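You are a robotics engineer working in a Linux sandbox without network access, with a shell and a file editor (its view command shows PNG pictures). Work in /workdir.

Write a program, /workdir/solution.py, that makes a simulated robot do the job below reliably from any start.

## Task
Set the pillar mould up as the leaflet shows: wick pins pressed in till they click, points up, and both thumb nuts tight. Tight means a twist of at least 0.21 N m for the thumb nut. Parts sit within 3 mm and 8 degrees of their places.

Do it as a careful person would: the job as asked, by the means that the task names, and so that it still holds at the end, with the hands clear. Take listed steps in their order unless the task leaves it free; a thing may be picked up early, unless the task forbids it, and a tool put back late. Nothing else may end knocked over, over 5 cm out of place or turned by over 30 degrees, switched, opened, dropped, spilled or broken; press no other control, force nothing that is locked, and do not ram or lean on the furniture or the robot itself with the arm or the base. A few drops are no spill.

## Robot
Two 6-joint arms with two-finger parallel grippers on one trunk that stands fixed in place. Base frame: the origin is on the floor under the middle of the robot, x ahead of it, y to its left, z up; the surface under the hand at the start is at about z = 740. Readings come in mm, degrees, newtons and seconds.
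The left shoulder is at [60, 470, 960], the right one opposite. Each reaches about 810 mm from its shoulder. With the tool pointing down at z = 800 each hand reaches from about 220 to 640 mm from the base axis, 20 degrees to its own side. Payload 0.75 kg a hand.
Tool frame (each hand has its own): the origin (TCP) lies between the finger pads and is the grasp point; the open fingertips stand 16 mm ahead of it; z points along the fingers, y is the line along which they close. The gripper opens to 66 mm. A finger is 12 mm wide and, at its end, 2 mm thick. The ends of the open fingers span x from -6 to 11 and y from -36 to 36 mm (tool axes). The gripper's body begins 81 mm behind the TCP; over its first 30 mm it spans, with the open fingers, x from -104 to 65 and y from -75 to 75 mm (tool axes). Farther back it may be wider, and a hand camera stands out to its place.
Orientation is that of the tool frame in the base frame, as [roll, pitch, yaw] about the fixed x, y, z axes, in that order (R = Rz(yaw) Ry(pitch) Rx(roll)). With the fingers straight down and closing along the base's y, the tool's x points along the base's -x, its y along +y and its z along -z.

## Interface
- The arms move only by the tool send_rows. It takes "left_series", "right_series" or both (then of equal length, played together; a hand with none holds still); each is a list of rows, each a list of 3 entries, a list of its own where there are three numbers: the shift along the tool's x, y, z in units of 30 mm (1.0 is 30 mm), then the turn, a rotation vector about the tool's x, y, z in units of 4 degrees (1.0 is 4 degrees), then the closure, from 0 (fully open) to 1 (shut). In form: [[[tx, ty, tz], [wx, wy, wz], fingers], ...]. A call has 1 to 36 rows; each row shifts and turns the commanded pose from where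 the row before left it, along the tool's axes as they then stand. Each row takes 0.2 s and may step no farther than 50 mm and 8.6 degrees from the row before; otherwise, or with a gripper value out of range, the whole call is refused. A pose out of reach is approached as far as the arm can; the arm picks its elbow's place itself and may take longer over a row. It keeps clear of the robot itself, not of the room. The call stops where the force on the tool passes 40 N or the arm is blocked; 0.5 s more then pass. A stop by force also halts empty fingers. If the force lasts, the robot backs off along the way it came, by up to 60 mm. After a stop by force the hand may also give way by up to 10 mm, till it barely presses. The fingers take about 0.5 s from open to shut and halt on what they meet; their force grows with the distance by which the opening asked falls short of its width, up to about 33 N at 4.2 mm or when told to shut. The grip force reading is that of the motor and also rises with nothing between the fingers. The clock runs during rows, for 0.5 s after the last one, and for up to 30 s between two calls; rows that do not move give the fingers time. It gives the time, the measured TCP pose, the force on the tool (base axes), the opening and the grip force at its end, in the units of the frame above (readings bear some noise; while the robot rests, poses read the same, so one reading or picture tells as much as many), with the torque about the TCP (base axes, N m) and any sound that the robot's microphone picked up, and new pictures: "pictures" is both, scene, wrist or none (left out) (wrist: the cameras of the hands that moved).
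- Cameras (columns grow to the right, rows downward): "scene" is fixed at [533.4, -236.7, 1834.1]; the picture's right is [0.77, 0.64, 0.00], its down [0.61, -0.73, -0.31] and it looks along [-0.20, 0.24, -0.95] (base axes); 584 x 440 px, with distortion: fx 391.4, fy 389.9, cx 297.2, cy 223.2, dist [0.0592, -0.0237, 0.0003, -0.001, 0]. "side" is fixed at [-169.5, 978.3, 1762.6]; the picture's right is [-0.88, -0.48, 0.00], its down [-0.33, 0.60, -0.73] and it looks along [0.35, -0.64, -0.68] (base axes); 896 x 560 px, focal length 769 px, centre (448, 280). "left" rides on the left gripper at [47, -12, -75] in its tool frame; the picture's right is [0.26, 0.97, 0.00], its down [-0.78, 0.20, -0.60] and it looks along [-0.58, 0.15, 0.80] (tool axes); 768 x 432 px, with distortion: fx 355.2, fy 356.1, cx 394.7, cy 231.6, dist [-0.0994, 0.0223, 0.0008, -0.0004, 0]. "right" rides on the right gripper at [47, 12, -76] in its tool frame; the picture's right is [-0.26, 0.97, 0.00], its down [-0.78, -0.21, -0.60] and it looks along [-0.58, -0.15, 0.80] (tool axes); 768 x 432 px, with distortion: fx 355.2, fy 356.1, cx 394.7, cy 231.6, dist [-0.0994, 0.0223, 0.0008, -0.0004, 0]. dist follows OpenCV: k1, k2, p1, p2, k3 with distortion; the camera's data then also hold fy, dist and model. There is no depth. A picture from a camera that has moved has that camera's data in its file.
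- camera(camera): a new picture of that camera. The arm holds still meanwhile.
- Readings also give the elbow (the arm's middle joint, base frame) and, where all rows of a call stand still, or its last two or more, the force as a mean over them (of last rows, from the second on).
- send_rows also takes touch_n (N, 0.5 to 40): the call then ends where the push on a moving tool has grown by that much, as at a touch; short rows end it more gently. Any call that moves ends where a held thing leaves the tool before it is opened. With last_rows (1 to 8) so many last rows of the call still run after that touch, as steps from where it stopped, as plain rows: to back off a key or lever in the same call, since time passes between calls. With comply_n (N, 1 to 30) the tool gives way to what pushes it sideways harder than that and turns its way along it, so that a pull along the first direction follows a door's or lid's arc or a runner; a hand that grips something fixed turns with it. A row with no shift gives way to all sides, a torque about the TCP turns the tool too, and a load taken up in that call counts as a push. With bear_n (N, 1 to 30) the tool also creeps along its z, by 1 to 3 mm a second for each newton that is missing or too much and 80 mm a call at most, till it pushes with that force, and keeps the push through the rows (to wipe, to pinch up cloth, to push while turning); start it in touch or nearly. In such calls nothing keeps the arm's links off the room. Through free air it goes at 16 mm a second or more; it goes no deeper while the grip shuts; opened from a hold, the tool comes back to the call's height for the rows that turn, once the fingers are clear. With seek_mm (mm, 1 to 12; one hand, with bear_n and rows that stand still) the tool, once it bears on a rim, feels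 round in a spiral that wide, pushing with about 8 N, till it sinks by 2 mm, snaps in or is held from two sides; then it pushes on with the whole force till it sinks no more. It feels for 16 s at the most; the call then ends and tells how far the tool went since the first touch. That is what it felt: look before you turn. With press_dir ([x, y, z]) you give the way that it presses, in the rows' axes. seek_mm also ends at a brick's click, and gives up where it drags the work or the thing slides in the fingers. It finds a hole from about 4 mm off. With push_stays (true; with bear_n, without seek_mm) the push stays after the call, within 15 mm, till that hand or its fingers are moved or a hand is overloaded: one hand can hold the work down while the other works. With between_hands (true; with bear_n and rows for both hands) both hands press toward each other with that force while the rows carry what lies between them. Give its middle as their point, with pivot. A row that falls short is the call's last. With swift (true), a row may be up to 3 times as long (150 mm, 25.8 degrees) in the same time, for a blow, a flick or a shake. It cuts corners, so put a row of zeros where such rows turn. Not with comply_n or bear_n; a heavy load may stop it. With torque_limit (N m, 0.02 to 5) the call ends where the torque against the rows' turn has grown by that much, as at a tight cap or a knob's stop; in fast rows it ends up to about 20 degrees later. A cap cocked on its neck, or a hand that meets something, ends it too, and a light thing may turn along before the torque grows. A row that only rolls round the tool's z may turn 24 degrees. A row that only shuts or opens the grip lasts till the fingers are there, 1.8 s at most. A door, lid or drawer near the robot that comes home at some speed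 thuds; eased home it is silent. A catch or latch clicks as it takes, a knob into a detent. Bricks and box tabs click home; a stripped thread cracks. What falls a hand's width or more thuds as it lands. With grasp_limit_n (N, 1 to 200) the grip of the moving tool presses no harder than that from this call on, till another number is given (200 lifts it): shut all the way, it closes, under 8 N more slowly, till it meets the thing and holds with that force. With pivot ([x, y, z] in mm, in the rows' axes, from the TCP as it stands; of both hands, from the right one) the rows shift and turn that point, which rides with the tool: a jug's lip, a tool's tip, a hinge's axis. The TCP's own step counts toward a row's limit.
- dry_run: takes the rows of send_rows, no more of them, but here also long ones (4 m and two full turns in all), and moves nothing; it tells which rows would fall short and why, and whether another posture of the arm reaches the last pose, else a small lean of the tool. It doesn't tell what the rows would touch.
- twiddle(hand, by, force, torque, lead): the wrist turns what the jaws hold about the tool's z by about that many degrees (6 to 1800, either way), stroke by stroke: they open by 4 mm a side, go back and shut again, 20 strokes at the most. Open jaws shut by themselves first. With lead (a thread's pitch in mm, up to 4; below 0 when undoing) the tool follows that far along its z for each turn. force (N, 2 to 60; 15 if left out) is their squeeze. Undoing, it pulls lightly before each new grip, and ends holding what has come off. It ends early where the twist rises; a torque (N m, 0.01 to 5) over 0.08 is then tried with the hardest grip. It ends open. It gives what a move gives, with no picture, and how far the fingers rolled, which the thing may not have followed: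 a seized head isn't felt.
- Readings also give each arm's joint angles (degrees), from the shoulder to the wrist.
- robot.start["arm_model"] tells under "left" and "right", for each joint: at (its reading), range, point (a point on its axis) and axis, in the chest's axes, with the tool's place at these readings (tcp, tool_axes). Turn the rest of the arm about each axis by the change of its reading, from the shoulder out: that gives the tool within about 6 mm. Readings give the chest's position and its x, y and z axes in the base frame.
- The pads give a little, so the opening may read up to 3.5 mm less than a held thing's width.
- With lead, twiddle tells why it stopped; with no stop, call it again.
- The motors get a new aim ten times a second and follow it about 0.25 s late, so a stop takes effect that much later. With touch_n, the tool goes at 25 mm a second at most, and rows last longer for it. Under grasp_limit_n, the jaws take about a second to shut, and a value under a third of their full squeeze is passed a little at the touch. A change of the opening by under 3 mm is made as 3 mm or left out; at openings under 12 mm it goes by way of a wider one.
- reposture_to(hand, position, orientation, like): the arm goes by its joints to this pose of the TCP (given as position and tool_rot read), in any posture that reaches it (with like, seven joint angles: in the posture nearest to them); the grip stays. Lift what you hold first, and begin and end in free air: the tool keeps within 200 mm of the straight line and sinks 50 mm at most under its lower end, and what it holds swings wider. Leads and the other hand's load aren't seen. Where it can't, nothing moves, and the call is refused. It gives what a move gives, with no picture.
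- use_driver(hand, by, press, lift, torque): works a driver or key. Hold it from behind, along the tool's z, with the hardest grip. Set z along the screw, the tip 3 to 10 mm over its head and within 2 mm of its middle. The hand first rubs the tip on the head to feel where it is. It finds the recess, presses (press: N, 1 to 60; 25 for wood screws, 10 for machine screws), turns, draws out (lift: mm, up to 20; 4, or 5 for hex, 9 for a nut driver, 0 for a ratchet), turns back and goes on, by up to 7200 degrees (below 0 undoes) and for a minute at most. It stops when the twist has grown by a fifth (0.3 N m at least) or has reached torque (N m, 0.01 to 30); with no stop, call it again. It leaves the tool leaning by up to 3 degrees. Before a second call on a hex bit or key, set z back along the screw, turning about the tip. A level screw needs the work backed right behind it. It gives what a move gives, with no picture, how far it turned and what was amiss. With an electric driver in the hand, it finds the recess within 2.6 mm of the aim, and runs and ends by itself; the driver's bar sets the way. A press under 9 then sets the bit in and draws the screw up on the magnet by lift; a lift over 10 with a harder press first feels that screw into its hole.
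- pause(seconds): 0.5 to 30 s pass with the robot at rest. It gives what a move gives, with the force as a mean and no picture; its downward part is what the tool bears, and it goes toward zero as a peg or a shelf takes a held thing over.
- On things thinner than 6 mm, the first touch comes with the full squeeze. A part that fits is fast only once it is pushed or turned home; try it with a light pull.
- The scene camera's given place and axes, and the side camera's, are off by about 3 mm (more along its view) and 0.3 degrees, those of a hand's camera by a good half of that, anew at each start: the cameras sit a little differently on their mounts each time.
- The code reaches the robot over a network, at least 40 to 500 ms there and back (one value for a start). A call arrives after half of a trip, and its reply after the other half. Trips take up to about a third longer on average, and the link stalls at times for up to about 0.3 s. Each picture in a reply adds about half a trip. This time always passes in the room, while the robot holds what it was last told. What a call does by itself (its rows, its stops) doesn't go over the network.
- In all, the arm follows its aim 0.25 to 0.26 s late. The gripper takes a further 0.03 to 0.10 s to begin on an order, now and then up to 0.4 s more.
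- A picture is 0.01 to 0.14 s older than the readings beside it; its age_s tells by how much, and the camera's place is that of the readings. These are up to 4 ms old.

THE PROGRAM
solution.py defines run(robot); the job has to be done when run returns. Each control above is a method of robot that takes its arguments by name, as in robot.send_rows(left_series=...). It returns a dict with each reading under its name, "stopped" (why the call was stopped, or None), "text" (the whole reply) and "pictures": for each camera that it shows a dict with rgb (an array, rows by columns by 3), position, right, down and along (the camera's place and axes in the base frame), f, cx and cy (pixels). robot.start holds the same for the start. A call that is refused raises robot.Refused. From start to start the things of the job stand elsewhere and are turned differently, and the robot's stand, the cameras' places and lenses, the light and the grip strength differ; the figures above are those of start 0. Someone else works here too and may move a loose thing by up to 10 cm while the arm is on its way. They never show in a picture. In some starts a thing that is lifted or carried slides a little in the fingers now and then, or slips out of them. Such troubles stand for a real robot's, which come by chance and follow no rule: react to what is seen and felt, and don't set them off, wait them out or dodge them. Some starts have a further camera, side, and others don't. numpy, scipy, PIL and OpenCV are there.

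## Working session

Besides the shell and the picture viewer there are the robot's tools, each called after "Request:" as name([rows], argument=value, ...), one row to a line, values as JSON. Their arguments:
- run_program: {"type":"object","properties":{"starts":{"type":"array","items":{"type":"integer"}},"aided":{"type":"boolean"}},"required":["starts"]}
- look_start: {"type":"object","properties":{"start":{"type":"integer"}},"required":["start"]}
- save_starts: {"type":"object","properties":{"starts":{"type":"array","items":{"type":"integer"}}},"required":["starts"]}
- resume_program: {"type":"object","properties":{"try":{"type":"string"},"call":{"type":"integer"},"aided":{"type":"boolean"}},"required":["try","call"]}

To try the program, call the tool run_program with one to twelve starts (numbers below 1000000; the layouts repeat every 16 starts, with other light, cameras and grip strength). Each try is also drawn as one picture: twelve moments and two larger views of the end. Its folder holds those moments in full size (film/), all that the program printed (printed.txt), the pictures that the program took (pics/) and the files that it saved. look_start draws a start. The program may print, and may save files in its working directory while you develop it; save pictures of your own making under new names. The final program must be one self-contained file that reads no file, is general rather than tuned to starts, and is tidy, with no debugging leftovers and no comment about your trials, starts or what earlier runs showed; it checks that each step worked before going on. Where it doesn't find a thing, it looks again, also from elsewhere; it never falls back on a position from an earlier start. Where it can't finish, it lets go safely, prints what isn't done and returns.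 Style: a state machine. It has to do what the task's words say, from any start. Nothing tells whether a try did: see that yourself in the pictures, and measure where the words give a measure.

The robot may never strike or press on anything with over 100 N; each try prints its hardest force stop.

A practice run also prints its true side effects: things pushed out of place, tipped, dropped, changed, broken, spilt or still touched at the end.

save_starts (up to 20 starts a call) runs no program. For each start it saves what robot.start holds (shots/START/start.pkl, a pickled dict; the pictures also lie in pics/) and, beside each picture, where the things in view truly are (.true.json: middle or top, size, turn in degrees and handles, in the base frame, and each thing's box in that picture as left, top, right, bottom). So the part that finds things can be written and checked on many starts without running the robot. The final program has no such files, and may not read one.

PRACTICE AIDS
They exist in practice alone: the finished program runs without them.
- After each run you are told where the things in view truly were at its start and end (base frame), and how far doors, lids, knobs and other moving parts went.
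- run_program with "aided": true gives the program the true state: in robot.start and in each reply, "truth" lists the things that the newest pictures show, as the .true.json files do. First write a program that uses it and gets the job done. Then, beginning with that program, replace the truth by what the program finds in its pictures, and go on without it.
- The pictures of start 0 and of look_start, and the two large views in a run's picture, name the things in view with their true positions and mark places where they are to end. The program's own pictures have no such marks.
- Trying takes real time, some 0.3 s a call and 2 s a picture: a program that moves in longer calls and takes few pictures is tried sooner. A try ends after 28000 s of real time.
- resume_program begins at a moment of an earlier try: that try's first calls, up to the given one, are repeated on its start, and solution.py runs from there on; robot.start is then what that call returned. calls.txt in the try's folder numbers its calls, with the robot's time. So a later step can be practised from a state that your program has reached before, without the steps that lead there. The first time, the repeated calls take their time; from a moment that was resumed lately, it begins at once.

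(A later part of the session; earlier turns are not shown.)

```bash
cd /workdir; cat src/55_plan.py src/80_job.py
```

```text
# ---------------------------------------------------------------- where the base has to stand

TRAIL = 250.0
RELAY_EASE = {PIN: 0.0, **{tube: 0.4 for tube in TUBES.values()}}
FOOTPRINT = np.vstack([box(np.linspace(-145, 145, 11), (-45, 45), [0]), box((-145, 145), (-15, 15), [0])])[:, :2]


class Site:
    """A place on the base that takes a part or, with no part given, where a nut is to be tightened."""

    def __init__(self, part, x, z):
        self.part, self.seat, self.done = part, pose((x, 0, z)), False


def leaflet_steps():
    return [[Site(PIN, x, PLATE_TOP) for x in SEAT_X.values()],
            [Site(TUBES[kind], x, PLATE_TOP) for kind, x in SEAT_X.items()],
            [Site(BAR, 0, SHOULDER)],
            [Site(WASHER, x, SHOULDER + BAR.height) for x in POST_X],
            [Site(NUT, x, NUT_START) for x in POST_X],
            [Site(None, x, NUT_START) for x in POST_X]]


def spots(stands, points):
    """Where points (x, y) of the base lie, for each of its stands (x, y, yaw)."""
    turned = np.exp(1j * np.radians(stands[:, 2:])) * (np.asarray(points) @ (1, 1j))
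    return stands[:, None, :2] + np.stack([turned.real, turned.imag], -1)


def stand_of(base):
    return np.array([[*base.position[:2], yaw_of(base.place)]])


def stand_pose(stand):
    return pose((stand[0], stand[1], TABLE), rot_z(stand[2]))


def within_reach(arm, points, height, tilt=0.0, askew=0.0, spare=0.0):
    """Which points (x, y) the tool gets to, when it leans by tilt along a line askew to the arm."""
    distance, back = np.linalg.norm(points - arm.shoulder[:2], axis=-1), HAND * np.sin(np.radians(tilt))
    rise = height + HAND * np.cos(np.radians(tilt)) - arm.shoulder[2]
    return distance ** 2 + back ** 2 - 2 * distance * back * np.abs(np.cos(np.radians(askew))) + rise ** 2 < (ARM_SPAN - spare) ** 2


class FloorMap:
    """Distance from the given things and from the bounds of the room's things, for points of the table."""

    def __init__(self, room, things):
        self.space = np.minimum(MAP_POINTS[..., :2] - room.bounds[0], room.bounds[1] - MAP_POINTS[..., :2]).min(2) + 10
        for thing in things:
            corners = apply(thing.resting, thing.model.solids[0].corners) * (1, 1, 0)
            self.space = np.minimum(self.space, Shape(np.vstack([corners, corners + 2 * TABLE * Z_AXIS])).distance(MAP_POINTS))

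    def __call__(self, points):
        index = np.clip(((points - MAP_CORNER) / MAP_CELL + 0.5).astype(int), 0, np.array(MAP_SIZE) - 1)
        return self.space[index[..., 0], index[..., 1]]


def beside_base(stands, points):
    """Distance from the base's plate, of a point for each stand or of many points for one stand."""
    local = ((points[..., :2] - stands[:, :2]) @ (1, 1j)) * np.exp(-1j * np.radians(stands[:, 2]))
    return np.hypot(np.maximum(np.abs(local.real) - 145, 0), np.maximum(np.abs(local.imag) - 45, 0))


def pulled(stands, post, direction, length):
    """Stands after a straight pull at a post, in a direction from its outward axis. The base trails behind."""
    outward = stands[:, 2] + 90 - 90 * np.sign(post)
    rest = 2 * np.degrees(np.arctan(np.tan(np.radians(direction) / 2) * np.exp(-length / TRAIL)))
    first, along, last = (np.exp(1j * np.radians(outward + angle)) for angle in (0, direction, direction - rest))
    shift = np.abs(post) * (first - last) + length * along
    return stands + np.c_[shift.real, shift.imag, np.broadcast_to(direction - rest, len(stands))]


class StandPlanner:
    """Searches for pulls at the posts that bring the open sites into reach of the arms that serve them."""

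    def __init__(self, room, arms, steps):
        self.room, self.arms, self.steps = room, arms, steps
        self.start = stand_of(room.base)
        self.floor = FloorMap(room, room.of(BLOCK, BOARD, LEAFLET))
        self.loose = [thing for thing in room.things if isinstance(thing.model, Part) and not thing.carrier]

    def ease(self, stands, site, spare=0.0):
        """How well a site can be served at each stand: 0 if not at all, 1 with an upright tool."""
        part = site.part or NUT
        points = spots(stands, [site.seat[:2, 3]])[:, 0]
        height = TABLE + site.seat[2, 3] + part.grip
        sources = np.array([thing.position[:2] for thing in self.room.spare(part)]).reshape(-1, 2)
        ease = np.zeros(len(stands))
        for arm in self.arms:
            handy = not site.part or np.all((sources[:, 1] * arm.mirror < 0) | within_reach(arm, sources, TABLE + 120))
            away = points - arm.shoulder[:2]
            askew = np.degrees(np.arctan2(away[:, 1], away[:, 0])) - stands[:, 2] if part is BAR else 0
            for tilt in np.arange(0, part.tilt + 1 if site.part else 1, 5):
                worth = (1 - tilt / 100) * (1 if handy else RELAY_EASE.get(part, 0.1))
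                ease = np.maximum(ease, worth * within_reach(arm, points, height + part.hover(tilt), tilt, askew, spare))
        return ease

    def worth(self, stands, spare):
        total, open_way = np.zeros(len(stands)), np.ones(len(stands), bool)
        for step in self.steps:
            eases = np.array([self.ease(stands, site, spare) for site in step])
            total += open_way * eases.sum(0)
            open_way &= eases.all(0)
        return total - self.way_back(stands) / 400

    def way_back(self, stands):
        """How far the base will have to be pulled later, for the arm at the parts board to reach both posts."""
        arm = min(self.arms, key=lambda arm: norm(arm.shoulder - self.room.board.position))
        far = np.linalg.norm(spots(stands, [(x, 0) for x in POST_X]) - arm.shoulder[:2], axis=2).max(1)
        return np.maximum(far - ARM_SPAN, 0) * (self.steps[-1][0].part is not None)

    def headroom(self, stands, post):
        """Distance of a post from the leaflet, at the height of the gripper's body."""
        points = np.c_[spots(stands, [(post, 0)])[:, 0], np.full(len(stands), TABLE + 170)]
        return LEAFLET.solids[0].distance(apply(inv(self.room.leaflet.place), points))

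    def graspable(self, stands, post):
        points = spots(stands, [(post, 0)])[:, 0]
        return np.array([within_reach(arm, points, TABLE + POST_TOP + 35, 35) for arm in self.arms]).T & (self.headroom(stands, post) > 70)[:, None]

    def grazed(self, stands):
        """A bit for each loose thing that is in the base's way."""
        bits = np.zeros(len(stands), int)
        for number, thing in enumerate(self.loose):
            radius = np.linalg.norm((apply(thing.place, thing.model.cloud) - thing.middle)[:, :2], axis=1).max()
            bits |= (beside_base(stands, thing.middle) < min(radius + 18, beside_base(self.start, thing.middle)[0] - 3)) << number
        return bits

    def spread(self, stands, grazed):
        """Every stand after one more pull, as rows of x, y, yaw, grazed things, parent, post, direction, length."""
        margin, found = min(15, self.floor(spots(self.start, FOOTPRINT)).min() - 4), [np.zeros((0, 8))]
        for post in POST_X:
            parents, directions = (grid.ravel() for grid in np.meshgrid(np.arange(len(stands)), np.arange(-120, 121, 15)))
            hands, bits = self.graspable(stands, post)[parents], grazed[parents]
            for length in range(15, 250, 15):
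                alive = hands.any(1)
                parents, directions, hands, bits = parents[alive], directions[alive], hands[alive], bits[alive]
                after = pulled(stands[parents], post, directions, length)
                hands &= self.graspable(after, post) & (self.floor(spots(after, FOOTPRINT)).min(1) > margin)[:, None]
                bits |= self.grazed(after)
                found.append(np.c_[after, bits, parents, np.full(len(bits), post), directions, np.full(len(bits), length)][hands.any(1)])
        return np.vstack(found)

    def search(self, spare, depth=4, beam=2500):
        """The best pulls (post, direction, length) for so much spare reach, and the loose things that stand in their way."""
        stands, grazed, costs, plans = self.start, np.zeros(1, int), np.zeros(1), [[]]
        best, limit = (self.worth(stands, spare)[0], [], 0), sum(len(step) for step in self.steps)
        tolls = np.array([0.4 * bin(bits).count("1") for bits in range(1 << len(self.loose))])
        for _ in range(depth):
            rows = self.spread(stands, grazed) if limit - costs.min() - 0.3 > best[0] else []
            if not len(rows):
                break
            cost = costs[rows[:, 4].astype(int)] + 0.3 + rows[:, 7] / 2000 + 0.1 * (rows[:, 6] / 120) ** 4
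            cost += 0.1 * np.clip(1 - self.floor(spots(rows[:, :3], FOOTPRINT)).min(1) / 35, 0, 1)
            burden = cost + tolls[rows[:, 3].astype(int)]
            score = (self.worth(rows[:, :3], spare + 4) + self.worth(rows[:, :3], spare + 14)) / 2 - burden
            order = np.argsort(-score)
            cells = np.c_[rows[order, :2] // 15, rows[order, 2] % 360 // 8] @ (1, 200, 40000)
            keep = order[np.sort(np.unique(cells, return_index=True)[1])]
            keep = np.r_[keep[:beam // 2], keep[beam // 2::2 * len(keep) // beam + 1]]
            plans = [plans[int(row[4])] + [tuple(row[5:])] for row in rows[keep]]
            stands, grazed, costs = rows[keep, :3], rows[keep, 3].astype(int), cost[keep]
            if score[keep[0]] > best[0]:
                best = (score[keep[0]], plans[0], grazed[0])
        return best[1], [thing for number, thing in enumerate(self.loose) if best[2] >> number & 1]

    def track(self, pulls):
        """The stands that the base passes through."""
        stands = self.start
        for post, direction, length in pulls:
            stands = np.vstack([stands] + [pulled(stands[-1:], post, direction, part) for part in np.linspace(0, length, 12)[1:]])
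        return stands


# ---------------------------------------------------------------- the job

MOST_TROUBLES = 10


class State(enum.Enum):
    SURVEY, CALIBRATE, SEARCH, CHOOSE, PULL, PICK, FIT, SET_DOWN, TIGHTEN, RECOVER, GIVE_UP, FINISH, DONE = range(13)


class Job:
    """The state machine. Each state is a method of the same name that returns the next state."""

    def __init__(self, robot):
        self.robot, self.hands, self.steps = robot, Hands(robot), leaflet_steps()
        self.room, self.base = self.hands.room, self.hands.room.base
        self.site = self.move = self.spot = self.next_pull = None
        self.choices_left, self.troubles, self.dead_ends, self.calibrated = 60, 0, 0, False

    def run(self):
        state = State.SURVEY
        while state is not State.DONE:
            try:
                state = getattr(self, state.name.lower())()
            except (Trouble, self.robot.Refused) as trouble:
                print("%s: %s" % (state.name.lower(), trouble))
                self.troubles += 1
                after = {State.GIVE_UP: State.FINISH, State.FINISH: State.DONE}
                state = after.get(state, State.RECOVER if self.troubles < MOST_TROUBLES else State.GIVE_UP)

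    def overview(self):
        """The arms stand elsewhere after each trouble, so that they do not hide a thing twice."""
        return self.hands.overview((0, 40, 80)[self.troubles % 3])

    def survey(self):
        view, large = self.overview(), (self.room.leaflet, self.base, self.room.board, self.room.block)
        for thing in large:
            thing.put(None)
        for thing in large:
            places = leaflet_candidates(view) if thing.model is LEAFLET else Chart([view], self.room.things).candidates(thing.model, 0.45)
            if not places:
                raise Trouble("the %s was not found" % thing.model.name)
            thing.put(places[0])
        return State.CALIBRATE

    def calibrate(self):
        for arm in self.hands.arms:
            if not self.hands.calibrate(arm, self.base):
                raise Trouble("the %s camera did not find the base" % arm.side)
        self.calibrated = True
        for holder in (self.room.board, self.room.block):
            self.look_again(holder)
        return State.SEARCH

    def look_again(self, thing):
        if not self.hands.inspect(thing, self.hands.nearest_arms(thing.position)[0], radius=28, turns=range(-15, 16, 3)):
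            thing.lose(thing.middle, thing.fallen or thing.model not in PATCHES)

    def search(self):
        if not all(thing.known for thing in self.room.inventory):
            view = self.overview()
            for thing in self.room.inventory:
                if not thing.known:
                    (self.hands.hunt if thing.fallen else self.hands.search)(thing)
            if self.room.bounds is None:
                self.room.bounds = table_bounds(view, self.room.things)
        self.hands.views.clear()
        return State.CHOOSE

    def open_steps(self):
        """The open sites of the steps that are done at one stand of the base."""
        steps = [[site for site in step if not site.done] for step in self.steps]
        return list(filter(None, steps[:2])) or list(filter(None, steps[2:]))

    def choose(self):
        steps = self.open_steps()
        self.choices_left -= 1
        if not steps or self.choices_left < 0:
            return State.GIVE_UP if steps else State.FINISH
        if self.move and self.move.arm.load:
            return State.FIT if self.site else self.put_aside()
        self.move, planner = None, StandPlanner(self.room, self.hands.arms, steps)
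        pulls, in_the_way = planner.search(10 * (self.dead_ends % 5))
        track = planner.track(pulls)
        astray = [thing for thing in self.room.things if thing.fallen
                  and (lean_of(thing.place) > TOPPLED or beside_base(track[:1], thing.middle)[0] < 10)]
        crowd = [thing for thing in planner.loose if not thing.fallen and any(norm(thing.middle - other.middle) < 90 for other in astray)]
        if self.plan_relay(astray + crowd, track):
            return State.PICK
        if in_the_way:
            return self.relay(in_the_way, track)
        if pulls:
            self.next_pull = pulls[0]
            return State.PULL
        sites = [site for site in steps[0] if planner.ease(track, site)[0]] or steps[0]
        if not sites[0].part:
            self.site = sites[0]
            return State.TIGHTEN
        for tilt, self.site in itertools.product(TILTS, sites):
            part, goal = self.site.part, self.base.place @ self.site.seat
            for thing, arm in itertools.product(self.room.spare(part), self.hands.arms):
                for self.move in self.hands.takes(arm, thing, [tilt] * (tilt <= part.tilt + 15)):
                    if self.hands.can_land(self.move, goal, part.hover(tilt)):
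                        return State.PICK
        return self.relay([thing for site in sites for thing in self.room.spare(site.part) if thing.model is not PIN], track)

    def find_spot(self, thing, moves, track, lean=0):
        """Chooses a move and a spot for setting the thing down with some lean.

        The spot is off the base's track, and handy for the arm that is to fit the thing. A pin stands only in its hole.
        """
        part = thing.model
        if part is PIN and not lean:
            choices, tilts = [self.room.block.place @ raised(thing.home, PIN_DROP)], TILTS
            moves = [move for move in moves if move.held[2, 3] < 55 and move.held[2, 2] < -0.4 or move.held[2, 2] < -0.8]
            fitter = self.hands.nearest_arms(self.room.block.position)[0]
        else:
            site = next(site for step in self.steps for site in step if site.part is part and not site.done)
            fitter = self.hands.nearest_arms(self.room.block.position if part is PIN else spots(track[-1:], [site.seat[:2, 3]])[0, 0])[0]
            choices, tilts = self.free_spots(thing, fitter, track, lean), (45, 50, 55) if lean else (0,)
        for spot, move in itertools.product(choices, moves):
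            if self.hands.can_land(move, spot, 35) and any(self.hands.takes(fitter, thing, tilts, spot)):
                self.site, self.move, self.spot = None, move, spot
                return True
        return False

    def free_spots(self, thing, arm, track, lean):
        """Poses on the table that are in an arm's reach, the roomiest and nearest first."""
        part, rest = thing.model, thing.model.rest(lean)
        floor = FloorMap(self.room, [other for other in self.room.things if not other.carrier and other is not thing])
        yaws = np.arange(0, 360, 30) if lean else np.arange(0, part.period, 30 if part is BAR else 15)
        stands = box(np.arange(200, 700, 40 if lean else 20), np.arange(-600, 601, 40 if lean else 20), yaws)
        outline = spots(stands, apply(rest, part.cloud)[::len(part.cloud) // 24, :2])
        space = np.min([floor(outline).min(1)] + [beside_base(stand[None], outline).min(1) for stand in track], axis=0)
        score = np.minimum(space, 60) - np.linalg.norm(stands[:, :2] - thing.middle[:2], axis=1) / 15
        usable = (space > 18) & within_reach(arm, stands[:, :2], TABLE + 130, spare=15)
        return [stand_pose(stand) @ rest for stand in stands[usable][np.argsort(-score[usable])][:300]]

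    def plan_relay(self, things, track):
        """Plans to set one of the things down elsewhere: upright if that can be done, or else on its side."""
        for thing in things:
            toppled = lean_of(thing.place) > TOPPLED
            tilts = range(0, 150, 5) if toppled else (0, 10, 20, 30, 40, 50, 60, 65, 70)
            moves = [move for arm in self.hands.nearest_arms(thing.middle) for move in itertools.islice(self.hands.takes(arm, thing, tilts), 4)]
            if self.find_spot(thing, moves, track) or toppled and 90 in thing.model.leans and self.find_spot(thing, moves, track, 90):
                return True
        return False

    def relay(self, things, track):
        if not self.plan_relay(things, track):
            self.dead_ends += 1
            raise Trouble("no way to go on was found")
        return State.PICK

    def put_aside(self):
        """Plans to set the load down, so that it can be taken afresh."""
        arm, thing = self.move.arm, self.move.thing
        if not any(self.find_spot(thing, [Move(arm, thing, inv(arm.hold))], stand_of(self.base), lean)
                   for lean in (0, 90) if lean in thing.model.leans):
            raise Trouble("there is no room for the %s" % thing.model.name)
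        return State.SET_DOWN

    def pull(self):
        post, direction, length = self.next_pull
        if not any(self.hands.pull(self.base, post, direction, length * share) for share in (1, 0.7, 0.4)):
            raise Trouble("the base's post is out of reach")
        return State.CHOOSE

    def pick(self):
        if not self.hands.pick(self.move):
            return State.CHOOSE
        return State.FIT if self.site else State.SET_DOWN

    def fit(self):
        if not self.hands.fit(self.move.arm, self.base, self.site.seat):
            return self.put_aside()
        self.site.done, self.dead_ends = True, 0
        return State.CHOOSE

    def set_down(self):
        self.hands.set_down(self.move.arm, self.spot)
        return State.CHOOSE

    def tighten(self):
        nut = min((nut for nut in self.room.of(NUT) if nut.carrier is self.base), key=lambda nut: norm(nut.seat[:3, 3] - self.site.seat[:3, 3]))
        arms = [arm for arm in self.hands.nearest_arms(nut.position) if len(self.hands.free_roll(arm, nut)) > 8]
        if not arms:
            self.dead_ends += 1
            raise Trouble("no hand can turn the thumb nut")
        self.hands.tighten(arms[0], nut)
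        self.site.done = True
        return State.CHOOSE

    def recover(self):
        """Lifts the hands clear, and looks again for the things that the step was about."""
        self.hands.views.clear()
        if not self.calibrated:
            return State.SURVEY
        for arm in self.hands.arms:
            self.hands.back_off(arm)
        thing = self.move and self.move.thing
        sought = [self.base] if not thing else [self.base, thing.carrier] if self.move.arm.load else [thing.carrier, thing]
        for thing in filter(None, sought):
            if thing.known:
                self.look_again(thing)
        return State.SEARCH

    def give_up(self):
        """Puts a part that is still in a hand back where it was taken from."""
        for arm in self.hands.arms:
            self.hands.back_off(arm)
            if arm.load:
                self.hands.set_down(arm, arm.load.place)
        return State.FINISH

    def finish(self):
        left = [site.part.name if site.part else "tightening" for step in self.steps for site in step if not site.done]
        print("Not done: " + ", ".join(left) if left else "The mould is set up.")
        for arm in self.hands.arms:
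            self.hands.park(arm)
        return State.DONE


def run(robot):
    Job(robot).run()
```

```bash
cd /workdir; cat src/60_skills.py
```

```text
# ---------------------------------------------------------------- picking, placing, pulling and tightening

TILTS = range(0, 60, 5)
LOOK_HEIGHT, NEAREST, FARTHEST, TOPPLED = 45.0, 200.0, 850.0, 35.0
TIGHT, TIGHT_ENOUGH = 0.40, 0.29


def rest_pose(arm, swing=0.0):
    return pose(arm.shoulder + 175 * heading(swing * arm.mirror) + (0, 0, 100), pointing(swing * arm.mirror))


def pinch(height, yaw, tilt):
    """The tool's pose when the middle of its pads is at this height on the z axis."""
    axes = pointing(yaw, tilt)
    return pose(np.array([0, 0, height]) - axes @ (2, 0, 8), axes)


def lies_low(part, place):
    """Whether the fingertips have to go down to what a part rests on."""
    return part.grip < 20 or part is PIN and lean_of(place) > TOPPLED


def next_aim(middle, misses, leeway):
    """Where best to try for an opening that should be near middle, after misses at these places."""
    def catch(points):
        return 0.95 / (1 + (np.linalg.norm((points[:, None] - aims)[..., :2], axis=2) / leeway) ** 6)

    line = np.linspace(-3, 3, 25) * leeway
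    aims = box(line, line, [0]) + middle
    odds = np.exp(-((aims - middle) ** 2).sum(1) / leeway ** 2) * (1 - catch(np.reshape(misses, (-1, 3)))).prod(0)
    return aims[(catch(aims) @ odds).argmax()]


class Move:
    """How an arm takes a thing: the tool's pose in the thing's frame after the grip, and its pose and opening before it."""

    def __init__(self, arm, thing, held, take=None, opening=None):
        self.arm, self.thing, self.held, self.take, self.opening = arm, thing, held, take, opening


class Hands:
    """What the two arms can do with the things in the room."""

    def __init__(self, robot):
        self.robot, self.room, self.views = robot, Room(), []
        self.arms = self.left, self.right = Arm(robot, "left"), Arm(robot, "right")

    def park(self, arm, swing=0.0):
        if norm(arm.tool[:3, 3] - rest_pose(arm, swing)[:3, 3]) > 60:
            self.room.travel(arm, rest_pose(arm, swing))

    def travel(self, arm, goal):
        self.park(self.left if arm is self.right else self.right)
        self.room.travel(arm, goal)

    def nearest_arms(self, point):
        return sorted(self.arms, key=lambda arm: norm(point[:2] - arm.shoulder[:2]))

    def best_spin(self, arm, thing, place, grasp, opening, lift, margin=2.0):
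        """The best turn of a grasp round the thing at place that keeps the tool clear and in reach up to lift, or None."""
        options, jaws, part = [], fingers(opening), thing.model
        for yaw in np.arange(0, 360, part.period):
            tool = place @ pose(rotation=rot_z(yaw)) @ grasp
            if abs(tool[2, 1]) < 0.14 and arm.reaches(tool, margin) and arm.reaches(raised(tool, lift), 0.75 * margin):
                space = min(self.room.clearance(arm, raised(tool, up), jaws, [thing]) for up in (11 * lies_low(part, place), lift / 2, lift))
                if space > margin - 1:
                    options.append((60 / np.clip(space, 1, 20) + (arm.solve(tool)[5] / 70) ** 2, yaw))
        return pose(rotation=rot_z(min(options)[1])) if options else None

    def takes(self, arm, thing, tilts, place=None):
        """Ways to take a thing from a place, the most upright first.

        A far tube with flat sides may be taken short of its axis, and askew, so that it turns as the jaws shut.
        A thing that has strayed among others may be taken with the jaws less wide, and a bar off its middle.
        """
        part, place, strayed = thing.model, thing.resting if place is None else place, thing.last_seen is not None
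        yaw, shorts, skews = {90: (0, (0, 11), (0, 10, -10, 20, -20)), 60: (30, (0, 6), (0, 8, -8))}.get(part.period, (0, [0], [0]))
        heights, openings = [part.grip - 8], [min(part.width + 22, FULL_OPENING)] + [part.width + 11] * strayed
        if lean_of(place) > TOPPLED:
            yaw, shorts, skews, heights = 0, [0], [0], (32, 44, 60, 80, 20, 96) if part is PIN else heights + [part.centre[2]]
        for tilt in tilts:
            variants = ((0, 25, -25, 50, -50), [0]) if part is BAR and strayed else (shorts, skews) if tilt > 40 else ([0], [0])
            for height, short, skew, opening in itertools.product(heights, *variants, openings):
                take, held = (pose(-short * heading(yaw + extra)) @ pinch(height, yaw + extra, tilt) for extra in (skew, 0))
                spin = self.best_spin(arm, thing, place, take, opening, LOOK_HEIGHT)
                if spin is not None:
                    yield Move(arm, thing, spin @ held, spin @ take, opening)
                    break

    def can_land(self, move, goal, lift):
        return self.best_spin(move.arm, move.thing, goal, move.held, move.thing.model.width + 10, lift) is not None

    def landing(self, arm, goal, lift):
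        """How to turn the load, as it now sits between the fingers, to bring it down to goal from lift above it."""
        return self.best_spin(arm, arm.load, goal, inv(arm.hold), arm.load.model.width + 8, lift, 0.2)

    def sight(self, arm, thing, view=None):
        if not self.room.sight(view or arm.look(), arm, thing):
            raise Trouble("the %s is not where it was" % thing.model.name)

    def viewpoints(self, arm, target):
        """Poses of the tool from which its camera looks at a point, each from another side."""
        for swing, tilts in ((0, (15, 30, 45)), (-40, (-10, 5, 20, 35)), (-85, (15, 0, 30)), (40, (20, 5, 35)), (85, (-10, 5, 20))):
            for share, tilt, distance in itertools.product((1, 0.8, 0.6, 0.4, 0.2), tilts, (300, 360, 430)):
                axes = pointing(bearing(target - arm.shoulder) + swing * share, tilt)
                goal = pose(target - axes @ (unit((-0.4, -0.11 * arm.mirror, 0.9)) * distance + arm.mount[:3, 3]), axes)
                if (goal[2, 3] > TABLE + 125 and arm.reaches(goal, 3)
                        and self.room.clearance(arm, goal, fingers(FULL_OPENING), [arm.load], arm.cargo) > 45):
                    yield goal
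                    break

    def inspect(self, thing, arm, **how):
        """Goes to see a thing whole, from elsewhere if need be. Tells whether it was found."""
        for goal in itertools.islice(self.viewpoints(arm, thing.position + (0, 0, 30)), 2):
            self.travel(arm, goal)
            self.views.append(arm.look())
            if self.room.sight(self.views[-1], arm, thing, share=thing.model.plainness, **how):
                return True
        return False

    def overview(self, swing=0.0):
        """A picture of the fixed camera, with the arms out of its way."""
        for arm in self.arms:
            self.park(arm, swing)
        self.views.append(View(self.robot.camera(camera="scene")["pictures"]["scene"], self.left.bulk() + self.right.bulk()))
        return self.views[-1]

    def search(self, thing):
        """Goes to the places where the recent views show something like the thing, till it is found."""
        alike = [other for other in self.room.inventory if PATCHES.get(other.model) == PATCHES.get(thing.model) and not other.carrier]
        tried = []
        while not thing.known:
            places = [place for place in Chart(self.views, self.room.things).candidates(thing.model, 0.2)
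                      if place[0, 3] > NEAREST and all(norm(place[:2, 3] - spot) > 25 for spot in tried)
                      and any(norm((place[:3, 3] - arm.shoulder)[:2]) < FARTHEST for arm in self.arms)]
            if not places or len(tried) > 6:
                thing.fallen = isinstance(thing.model, Part) and thing.last_seen is not None
                raise Trouble("the %s was not found" % thing.model.name)
            tried.append(places[0][:2, 3])
            arm = self.nearest_arms(tried[-1])[0]
            for goal in itertools.islice(self.viewpoints(arm, apply(places[0], (0, 0, 40))), 1):
                self.travel(arm, goal)
                self.views.append(arm.look())
                self.room.identify(self.views[-1], arm, alike, places[0])

    def hunt(self, thing):
        """Looks for a part from all sides: where it was last seen, and then round about."""
        for shift in [np.zeros(3), *ring(180, 0, 5)]:
            target = np.r_[np.clip((thing.last_seen + shift)[:2], self.room.bounds[0] + 60, self.room.bounds[1] - 60), TABLE + 25]
            arm, views = self.nearest_arms(target)[0], []
            arm.grip(FULL_OPENING)
            for goal in self.viewpoints(arm, target):
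                self.travel(arm, goal)
                views.append(arm.look())
            place = Hunt(self.room, arm, views, thing).find(target)
            if place is None:
                continue
            thing.lay(place)
            if thing.model is PIN and norm(thing.middle - apply(self.room.block.place @ thing.home, PIN.centre)) < 17:
                thing.put(thing.home, self.room.block)
            return
        raise Trouble("the %s was not found" % thing.model.name)

    def back_off(self, arm):
        """Lifts a hand clear of the work. It keeps hold of its load, and lets go of anything else."""
        if arm.tool[2, 3] < TABLE + 230:
            arm.press(arm.tool, 0)
            if not arm.load:
                arm.grip(max(arm.opening + 12 * (arm.closure == 1), 20))
            rises = [rise for rise in range(10, 130 if arm.load else 70, 10) if arm.reaches(raised(arm.tool, rise), 1)]
            arm.glide(raised(arm.tool, max(rises, default=0)), 6)

    def check_hold(self, arm, view, backdrop=True):
        """Finds how the load sits between the fingers. A pin's swing shows only against a plain backdrop."""
        prior, pads = inv(arm.mount) @ arm.hold, inv(arm.hold) @ pose((2, 0, 10), rot((90, 0, 0)))
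        if arm.load.model is PIN and arm.load.fallen:
            fit = fit_between_pads(view, prior, pads, PIN.marks, self.room.covers(view, arm, arm.load), 0.5, (0,))
        elif arm.load.model is PIN:
            blots = [(self.room.base.place, seat) for seat in SEATS.values()] + [(self.room.block.place, hole) for hole in HOLES]
            fit = fit_held_pin(view, prior, pads, pin_end(view, prior, blots) if backdrop else None)
        else:
            for turns in (range(-12, 13, 3), range(-60, 61, 4)):
                fit = fit_between_pads(view, prior, pads, arm.load.model.marks, self.room.covers(view, arm, arm.load), 2, turns)
                if fit.good(0.7, 15):
                    break
        if fit.good(0.5, 15):
            arm.hold = arm.mount @ fit.pose
        return fit

    def pick(self, move):
        """Takes a thing up, unless it turns out to lie the other way round. Tells whether it did."""
        arm, thing, part = move.arm, move.thing, move.thing.model
        arm.grip(FULL_OPENING)
        self.travel(arm, raised(thing.resting @ move.take, LOOK_HEIGHT))
        view = arm.look()
        if thing.carrier is self.room.block:
            self.sight(arm, thing.carrier, view)
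        self.sight(arm, thing, view)
        if part is PIN and thing.fallen and not self.room.check_point(view, thing):
            return False
        arm.closure = 1 - move.opening / FULL_OPENING
        above = raised(thing.resting @ move.take, 28)
        arm.glide(above, 8)
        arm.settle(above, across=1.5, along=3)
        self.sight(arm, thing)
        goal, low = (thing.resting if thing.fallen else thing.place) @ move.take, not thing.carrier and lies_low(part, thing.place)
        if low:
            arm.touch_down(goal, 15)
        if not low or arm.tool[2, 3] < goal[2, 3] - 6:
            arm.glide(raised(goal, 3), 6)
            arm.settle(goal, across=0.8, along=1.0)
        arm.grip(0)
        if not arm.holds(part.width):
            raise Trouble("the fingers missed the %s" % part.name)
        arm.load, arm.hold = thing, from_twist(twist_of(inv(arm.tool) @ goal) * (1, 0, 1, 0, 1, 0)) @ inv(move.held)
        arm.glide(pose((Z_AXIS if thing.fallen else thing.place[:3, 2]) * part.lift) @ arm.tool, 5)
        return True

    def let_go(self, arm, rise):
        arm.press(arm.tool, 0)
        arm.grip(arm.opening + 10.5)
        arm.glide(raised(arm.tool, rise), 8)

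    def set_down(self, arm, spot):
        """Sets the load down on a spot, which may be the one on its holder. An upright pin goes into its hole."""
        thing = arm.load
        if thing.model is PIN and lean_of(spot) < TOPPLED:
            if not self.fit(arm, self.room.block, raised(thing.home, PIN_DROP)):
                raise Trouble("the wick pin did not go back into the block")
            return thing.put(thing.home, self.room.block)
        spin, on_holder = self.landing(arm, spot, 35), thing.carrier and np.allclose(spot, thing.place)
        if spin is None:
            raise Trouble("the %s cannot be set down there" % thing.model.name)
        self.travel(arm, raised(spot @ spin, 35) @ inv(arm.hold))
        self.check_hold(arm, arm.look())
        if not arm.touch_down(spot @ spin @ inv(arm.hold), 33 if on_holder else 15):
            raise Trouble("something is in the way of the %s" % thing.model.name)
        if not on_holder:
            thing.lay(pose((arm.tool @ arm.hold - spot)[:3, 3] * (1, 1, 0)) @ spot)
        self.let_go(arm, 35)
        self.sight(arm, thing)

    def hover(self, arm, holder, seat):
        """Holds the load over its seat, or beside it where the seat would not show, and finds both.

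        Gives the seat, turned to suit the arm, or None if no turn does.
        """
        part, spin, goal = arm.load.model, None, None
        asides = [(26, 0, -34)] if holder.model is BLOCK else [(0, aside * arm.mirror, 0) for aside in (36, -36) if part is BAR]
        for _ in range(5):
            lift, last = part.hover(-np.degrees(np.arcsin(arm.hold[0, 2]))), goal
            if spin is None or not arm.reaches(raised(holder.place @ seat @ spin, lift) @ inv(arm.hold)):
                spin = self.landing(arm, holder.place @ seat, lift)
            if spin is None:
                return None
            goal = raised(holder.place @ seat @ spin, lift) @ inv(arm.hold)
            goal = next(filter(arm.reaches, (goal @ pose(aside) for aside in asides)), goal)
            if last is not None and norm(((goal - arm.tool) @ arm.hold)[:3, 3] * (1, 1, 0.5)) < (3 if part is PIN else 6):
                break
            self.travel(arm, goal)
            arm.settle(goal, arm.hold[:3, 3], 2, 3)
            view = arm.look()
            if not self.room.sight(view, arm, holder) and part not in TUBES.values():
                raise Trouble("the %s is not where it was" % holder.model.name)
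            if part in (WASHER, NUT):
                self.room.refine(view, arm, holder, [STUDS[int(seat[0, 3] > 0)]], (0.7, 0.7, 0.2, 0.02, 0.02, 0.1))
            self.check_hold(arm, view)
        return seat @ spin

    def draw_near(self, arm, base, seat):
        """Lowers the load from a high hover, and looks again. Tells whether it has kept its place between the fingers."""
        hold = arm.hold
        arm.glide(raised(base.place @ seat, arm.load.model.entry + 16) @ inv(hold), 6)
        view = arm.look()
        self.check_hold(arm, view, backdrop=False)
        self.room.refine(view, arm, base, BASE.marks, (0.7, 0.7, 0.3, 0.05, 0.05, 0.2))
        ray = unit(apply(hold, 2 * arm.load.model.centre) - arm.mount[:3, 3])
        if norm(np.cross((arm.hold - hold)[:3, 3], ray)) < 1.2:
            arm.hold = hold
        return arm.hold is hold

    def probe(self, arm, door):
        """Lowers the load's foot gently through door. Tells how far it got below it."""
        part, foot, goal, level = arm.load.model, arm.hold[:3, 3], door @ inv(arm.hold), door[2, 3]
        arm.clicked = False
        arm.glide(arm.swung(goal, foot, level + 9), 3)
        for floor, across, heights in ((6, part.leeway / 3, [4.5]), (3, part.leeway / 2, [0.5, -3])):
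            arm.line_up(goal, foot, level + floor, across, across / 2 if part is BAR else 0.8)
            depth = level - arm.swing(foot, *(level + height for height in heights))
        return depth if depth > 4.5 else level - arm.swing(foot, level - 5.5, level - 7.5)

    def sink(self, arm, door):
        """Lowers the load from door to its seat, and looks whether it is there."""
        part = arm.load.model
        home = at_height(arm.tool, (door @ inv(arm.hold))[2, 3] - part.entry)
        arm.glide(raised(home, 2 if part is WASHER else 0), 3, False)
        self.check_hold(arm, arm.look())
        miss = inv(door) @ arm.tool @ arm.hold
        height = miss[2, 3] + part.entry + (part is BAR) * SEAT_X["hexagonal"] * abs(miss[2, 0])
        return norm(miss[:2, 3]) < 6 and height < (13 if part in (WASHER, BAR) else 6.5)

    def click(self, arm, door):
        """Presses a pin home. It is pressed hard only once it is in its bore, where it cannot swing away."""
        goal = door @ inv(arm.hold)
        for force, depth in ((1, 0.8), (2, 2), (3, 2.8), (4, 3.5), (6, 3.5), (8, 3.5), (10, 3.5), (12, 3.5)):
            if not arm.clicked and depth < goal[2, 3] - arm.tool[2, 3] < 21:
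                arm.press(goal, force)
        return arm.clicked

    def fit(self, arm, holder, site):
        """Sets the load on its site on the base or the block, and tells whether it went on.

        The camera judges distance worst, so the height at which a miss comes to rest corrects the aim along its ray.
        """
        part, misses, on_base = arm.load.model, [], holder.model is BASE
        for _ in range(9):
            seat = self.hover(arm, holder, site)
            if seat is None:
                return False
            above, ray = arm.tool, (arm.tool @ arm.mount - raised(holder.place @ seat, part.entry))[:3, 3]
            if on_base and part.hover(0) > 100 and not self.draw_near(arm, holder, seat) and part is PIN:
                continue
            seen = raised(holder.place @ seat, part.entry)
            rise = np.clip(0.7 * max((miss[2] for miss in misses[-3:]), default=0), -1.5, 1.5) * (part is not BAR)
            door = pose(next_aim(ray / ray[2] * rise, misses, part.leeway)) @ seen
            entered = self.probe(arm, door) > (0.5 if part.leeway > 2 else 4)
            misses.append((arm.tool @ arm.hold - seen)[:3, 3])
            if self.click(arm, door) if part is PIN and on_base else entered and self.sink(arm, door):
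                arm.load.put(seat, holder)
                self.let_go(arm, max(TABLE + POST_TOP + 25 - arm.tool[2, 3], 30))
                return True
            arm.glide(at_height(arm.tool, above[2, 3]), 6)
        return False

    def pull(self, base, post, direction, length):
        """Slides the base by one of its posts, with a pad behind the post where that can be done."""
        def path(height, yaw, tilt):
            return [stand_pose(pulled(stand_of(base), post, direction, part)[0]) @ pose((post, 0, 0)) @ pinch(height, yaw, tilt)
                    for part in np.linspace(0, length + 3, int(length / 7) + 2)]

        nuts = [nut for nut in self.room.of(NUT) if nut.carrier is base and abs(nut.seat[0, 3] - post) < 10]
        handles = [(nuts[0].seat[2, 3] + 9, NUT.width)] if nuts else [(78, 17.8), (129, 8)]
        options, force = [], unit(heading(direction) * (1, 0.4, 0))
        for arm, (height, width), tilt, yaw in itertools.product(self.arms, handles, (0, 15, 30, 45), range(0, 360, 15)):
            tools, rise = path(height, yaw, tilt), POST_TOP + 25 - height
            checks = [raised(tools[0], rise), raised(tools[-1], rise), tools[0], tools[len(tools) // 2], tools[-1]]
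            if all(arm.reaches(tool, 2) for tool in checks) and np.ptp([arm.solve(tool)[5] for tool in checks]) < 150:
                jaws, riders = fingers(width + 18), [thing for thing in self.room.things if base in (thing, thing.carrier)]
                space = min(self.room.clearance(arm, tools[0], jaws, [base] + nuts),
                            *(self.room.clearance(arm, tool, jaws, riders) - 10 for tool in checks))
                if space > 2:
                    cost = tilt / 20 + height / 50 + (arm.solve(checks[3])[5] / 110) ** 2 + 10 / min(space, 10)
                    options.append((cost + 5 * (force @ heading(yaw)) ** 2, arm, width, rise, (height, yaw, tilt)))
        if not options:
            return False
        _, arm, width, rise, grasp = min(options, key=lambda option: option[0])
        arm.grip(FULL_OPENING)
        self.travel(arm, raised(path(*grasp)[0], rise))
        self.sight(arm, base)
        tools, tool_base = path(*grasp), inv(path(*grasp)[0]) @ base.place
        arm.grip(width + 18)
        arm.settle(raised(tools[0], rise), across=2.5, along=5)
        arm.glide(raised(tools[0], 2), 8)
        arm.settle(tools[0], across=1.2, along=2)
        arm.grip(0)
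        lag = lead = np.zeros(6)
        for leg in [tools[first:first + 5] for first in range(1, len(tools), 5)] + [tools[-1:] * 2]:
            if not arm.holds(width) or norm(arm.jacobian(arm.joints)[:3] @ lag) > 50:
                break
            arm.follow(np.linspace(lead, lag, len(leg) + 1)[1:] + [arm.solve(tool) for tool in leg], False)
            lead, lag = lag, lag + 0.8 * (arm.solve(leg[-1]) - arm.joints)
            base.place = at_height(levelled(arm.tool @ tool_base), TABLE)
        arm.press(arm.tool, 0)
        arm.grip(width + 18)
        arm.glide(raised(arm.tool, rise), 8)
        arm.grip(FULL_OPENING)
        if not self.inspect(base, arm, radius=16, turns=range(-24, 25, 2), pivot=pose((post, 0, 0))):
            raise Trouble("the base is not where it was pulled to")
        return True

    def free_roll(self, arm, nut):
        """The longest run of tool poses round a nut that is in reach and clear, in the clockwise order."""
        tools = [levelled(nut.place) @ pose((0, 0, NUT.grip), pointing(yaw)) for yaw in range(0, 360, 10)]
        tools.sort(key=lambda tool: arm.mirror * arm.solve(tool)[5])
        riders = [thing for thing in self.room.things if nut.carrier in (thing, thing.carrier)]
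        runs = itertools.groupby(tools, lambda tool: arm.reaches(raised(tool, 30), 1.5) and abs(arm.solve(tool)[5]) < 158
                                 and self.room.clearance(arm, tool, [], riders) > 20)
        return max([list(run) for clear, run in runs if clear], key=len, default=[])

    def wring(self, arm, room):
        """Turns on in small steps, by room at most, till the twist is ample or the pads slip. Tells the greatest twist."""
        twists, most = [0, 0], 0
        for _ in range(int(min(room, 50) / 1.5)):
            arm.roll(1.5, 1)
            twists.append(arm.twist)
            most = max(most, np.mean(twists[-3:]))
            if most >= TIGHT or most >= max(TIGHT_ENOUGH, np.mean(twists[-3:]) + 0.05) or not arm.holds(NUT.width):
                break
        return most

    def tighten(self, arm, nut):
        """Screws a nut down, stroke by stroke, till it bears the wanted twist in two different grips.

        The fingers do not follow it all the way down, as they would then meet the bar.
        """
        tools = self.free_roll(arm, nut)
        stroke, axes = 10.0 * (len(tools) - 1), tools[0][:3, :3]
        arm.grip(FULL_OPENING)
        self.travel(arm, raised(tools[0], 30))
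        view = arm.look()
        self.sight(arm, nut.carrier, view)
        self.sight(arm, nut, view)
        goal = pose(nut.position + (0, 0, NUT.grip + 1), axes)
        arm.settle(raised(goal, 28), across=2.5, along=4)
        arm.grip(NUT.width + 14)
        arm.glide(raised(goal, 3), 6)
        arm.settle(goal)
        first, firm_grips = arm.joints[5], 0
        for _ in range(int(3600 / stroke) + 3):
            arm.grip(0)
            if not arm.holds(NUT.width):
                raise Trouble("the fingers missed the thumb nut")
            arm.press(arm.tool, 1)
            free = not firm_grips and arm.roll(stroke - 20, 10, torque_limit=0.15) and arm.twist < 0.15
            twist = 0 if free else self.wring(arm, stroke - arm.mirror * (arm.joints[5] - first))
            if free:
                arm.press(arm.tool, 0)
            arm.grip(NUT.width + 14)
            firm_grips = (firm_grips + 1) * (twist >= TIGHT_ENOUGH)
            if firm_grips == 2:
                arm.glide(raised(arm.tool, 35), 8)
                nut.put(at_height(nut.seat, NUT_HOME), nut.carrier)
                return
            turned = arm.mirror * (arm.joints[5] - first)
            arm.roll(60 * (firm_grips and turned < 30) - turned, 23)
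            if abs(arm.tool[2, 3] - goal[2, 3] + 2) > 3:
                arm.settle(at_height(arm.tool, goal[2, 3] - 2.5), across=1.2)
        raise Trouble("the thumb nut did not get tight")

    def calibrate(self, arm, base):
        """Looks at the base from several sides, to learn how far the arm's readings are off."""
        mounts, sightings, rough = [], [], base.place
        for goal in list(self.viewpoints(arm, base.position + (0, 0, 30))):
            self.travel(arm, goal)
            view = arm.look()
            mounts += [fit.pose for fit in [fit_mount(view, arm.mount)] if fit.good()]
            if mounts:
                arm.mount = inv(pose(np.median(mounts, axis=0)[:3, 3], mounts[0][:3, :3]))
            covers, prior, fits = self.room.covers(view, arm, base), inv(arm.tool @ arm.mount) @ base.place, []
            for turn in (0,) if sightings else (0, 180):
                start = sweep(view, prior, BASE.marks[:3], covers, *((15, (0,)) if sightings else (60, turn + np.arange(-8, 9, 4))))
                fits.append(fit_outline(view, start, BASE.marks, covers, start, (30, 30, 10, 3, 3, 5), (20, 12, 7, 4, 2.5)))
            fit = max(fits, key=lambda fit: fit.only((0, 2)).share)
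            if fit.good(0.75, 100) and fit.only((0, 2)).good(0.7):
                sightings.append((arm.joints, fit))
                self.views += [view] * (len(sightings) > 2)
                if abs(wrap(yaw_of(view.place @ fit.pose) - yaw_of(rough))) > 90:
                    rough = rough @ pose(rotation=rot_z(180))
                arm.offsets, base.place = solve_offsets(arm, sightings, rough)
        return len(sightings) >= 3
```

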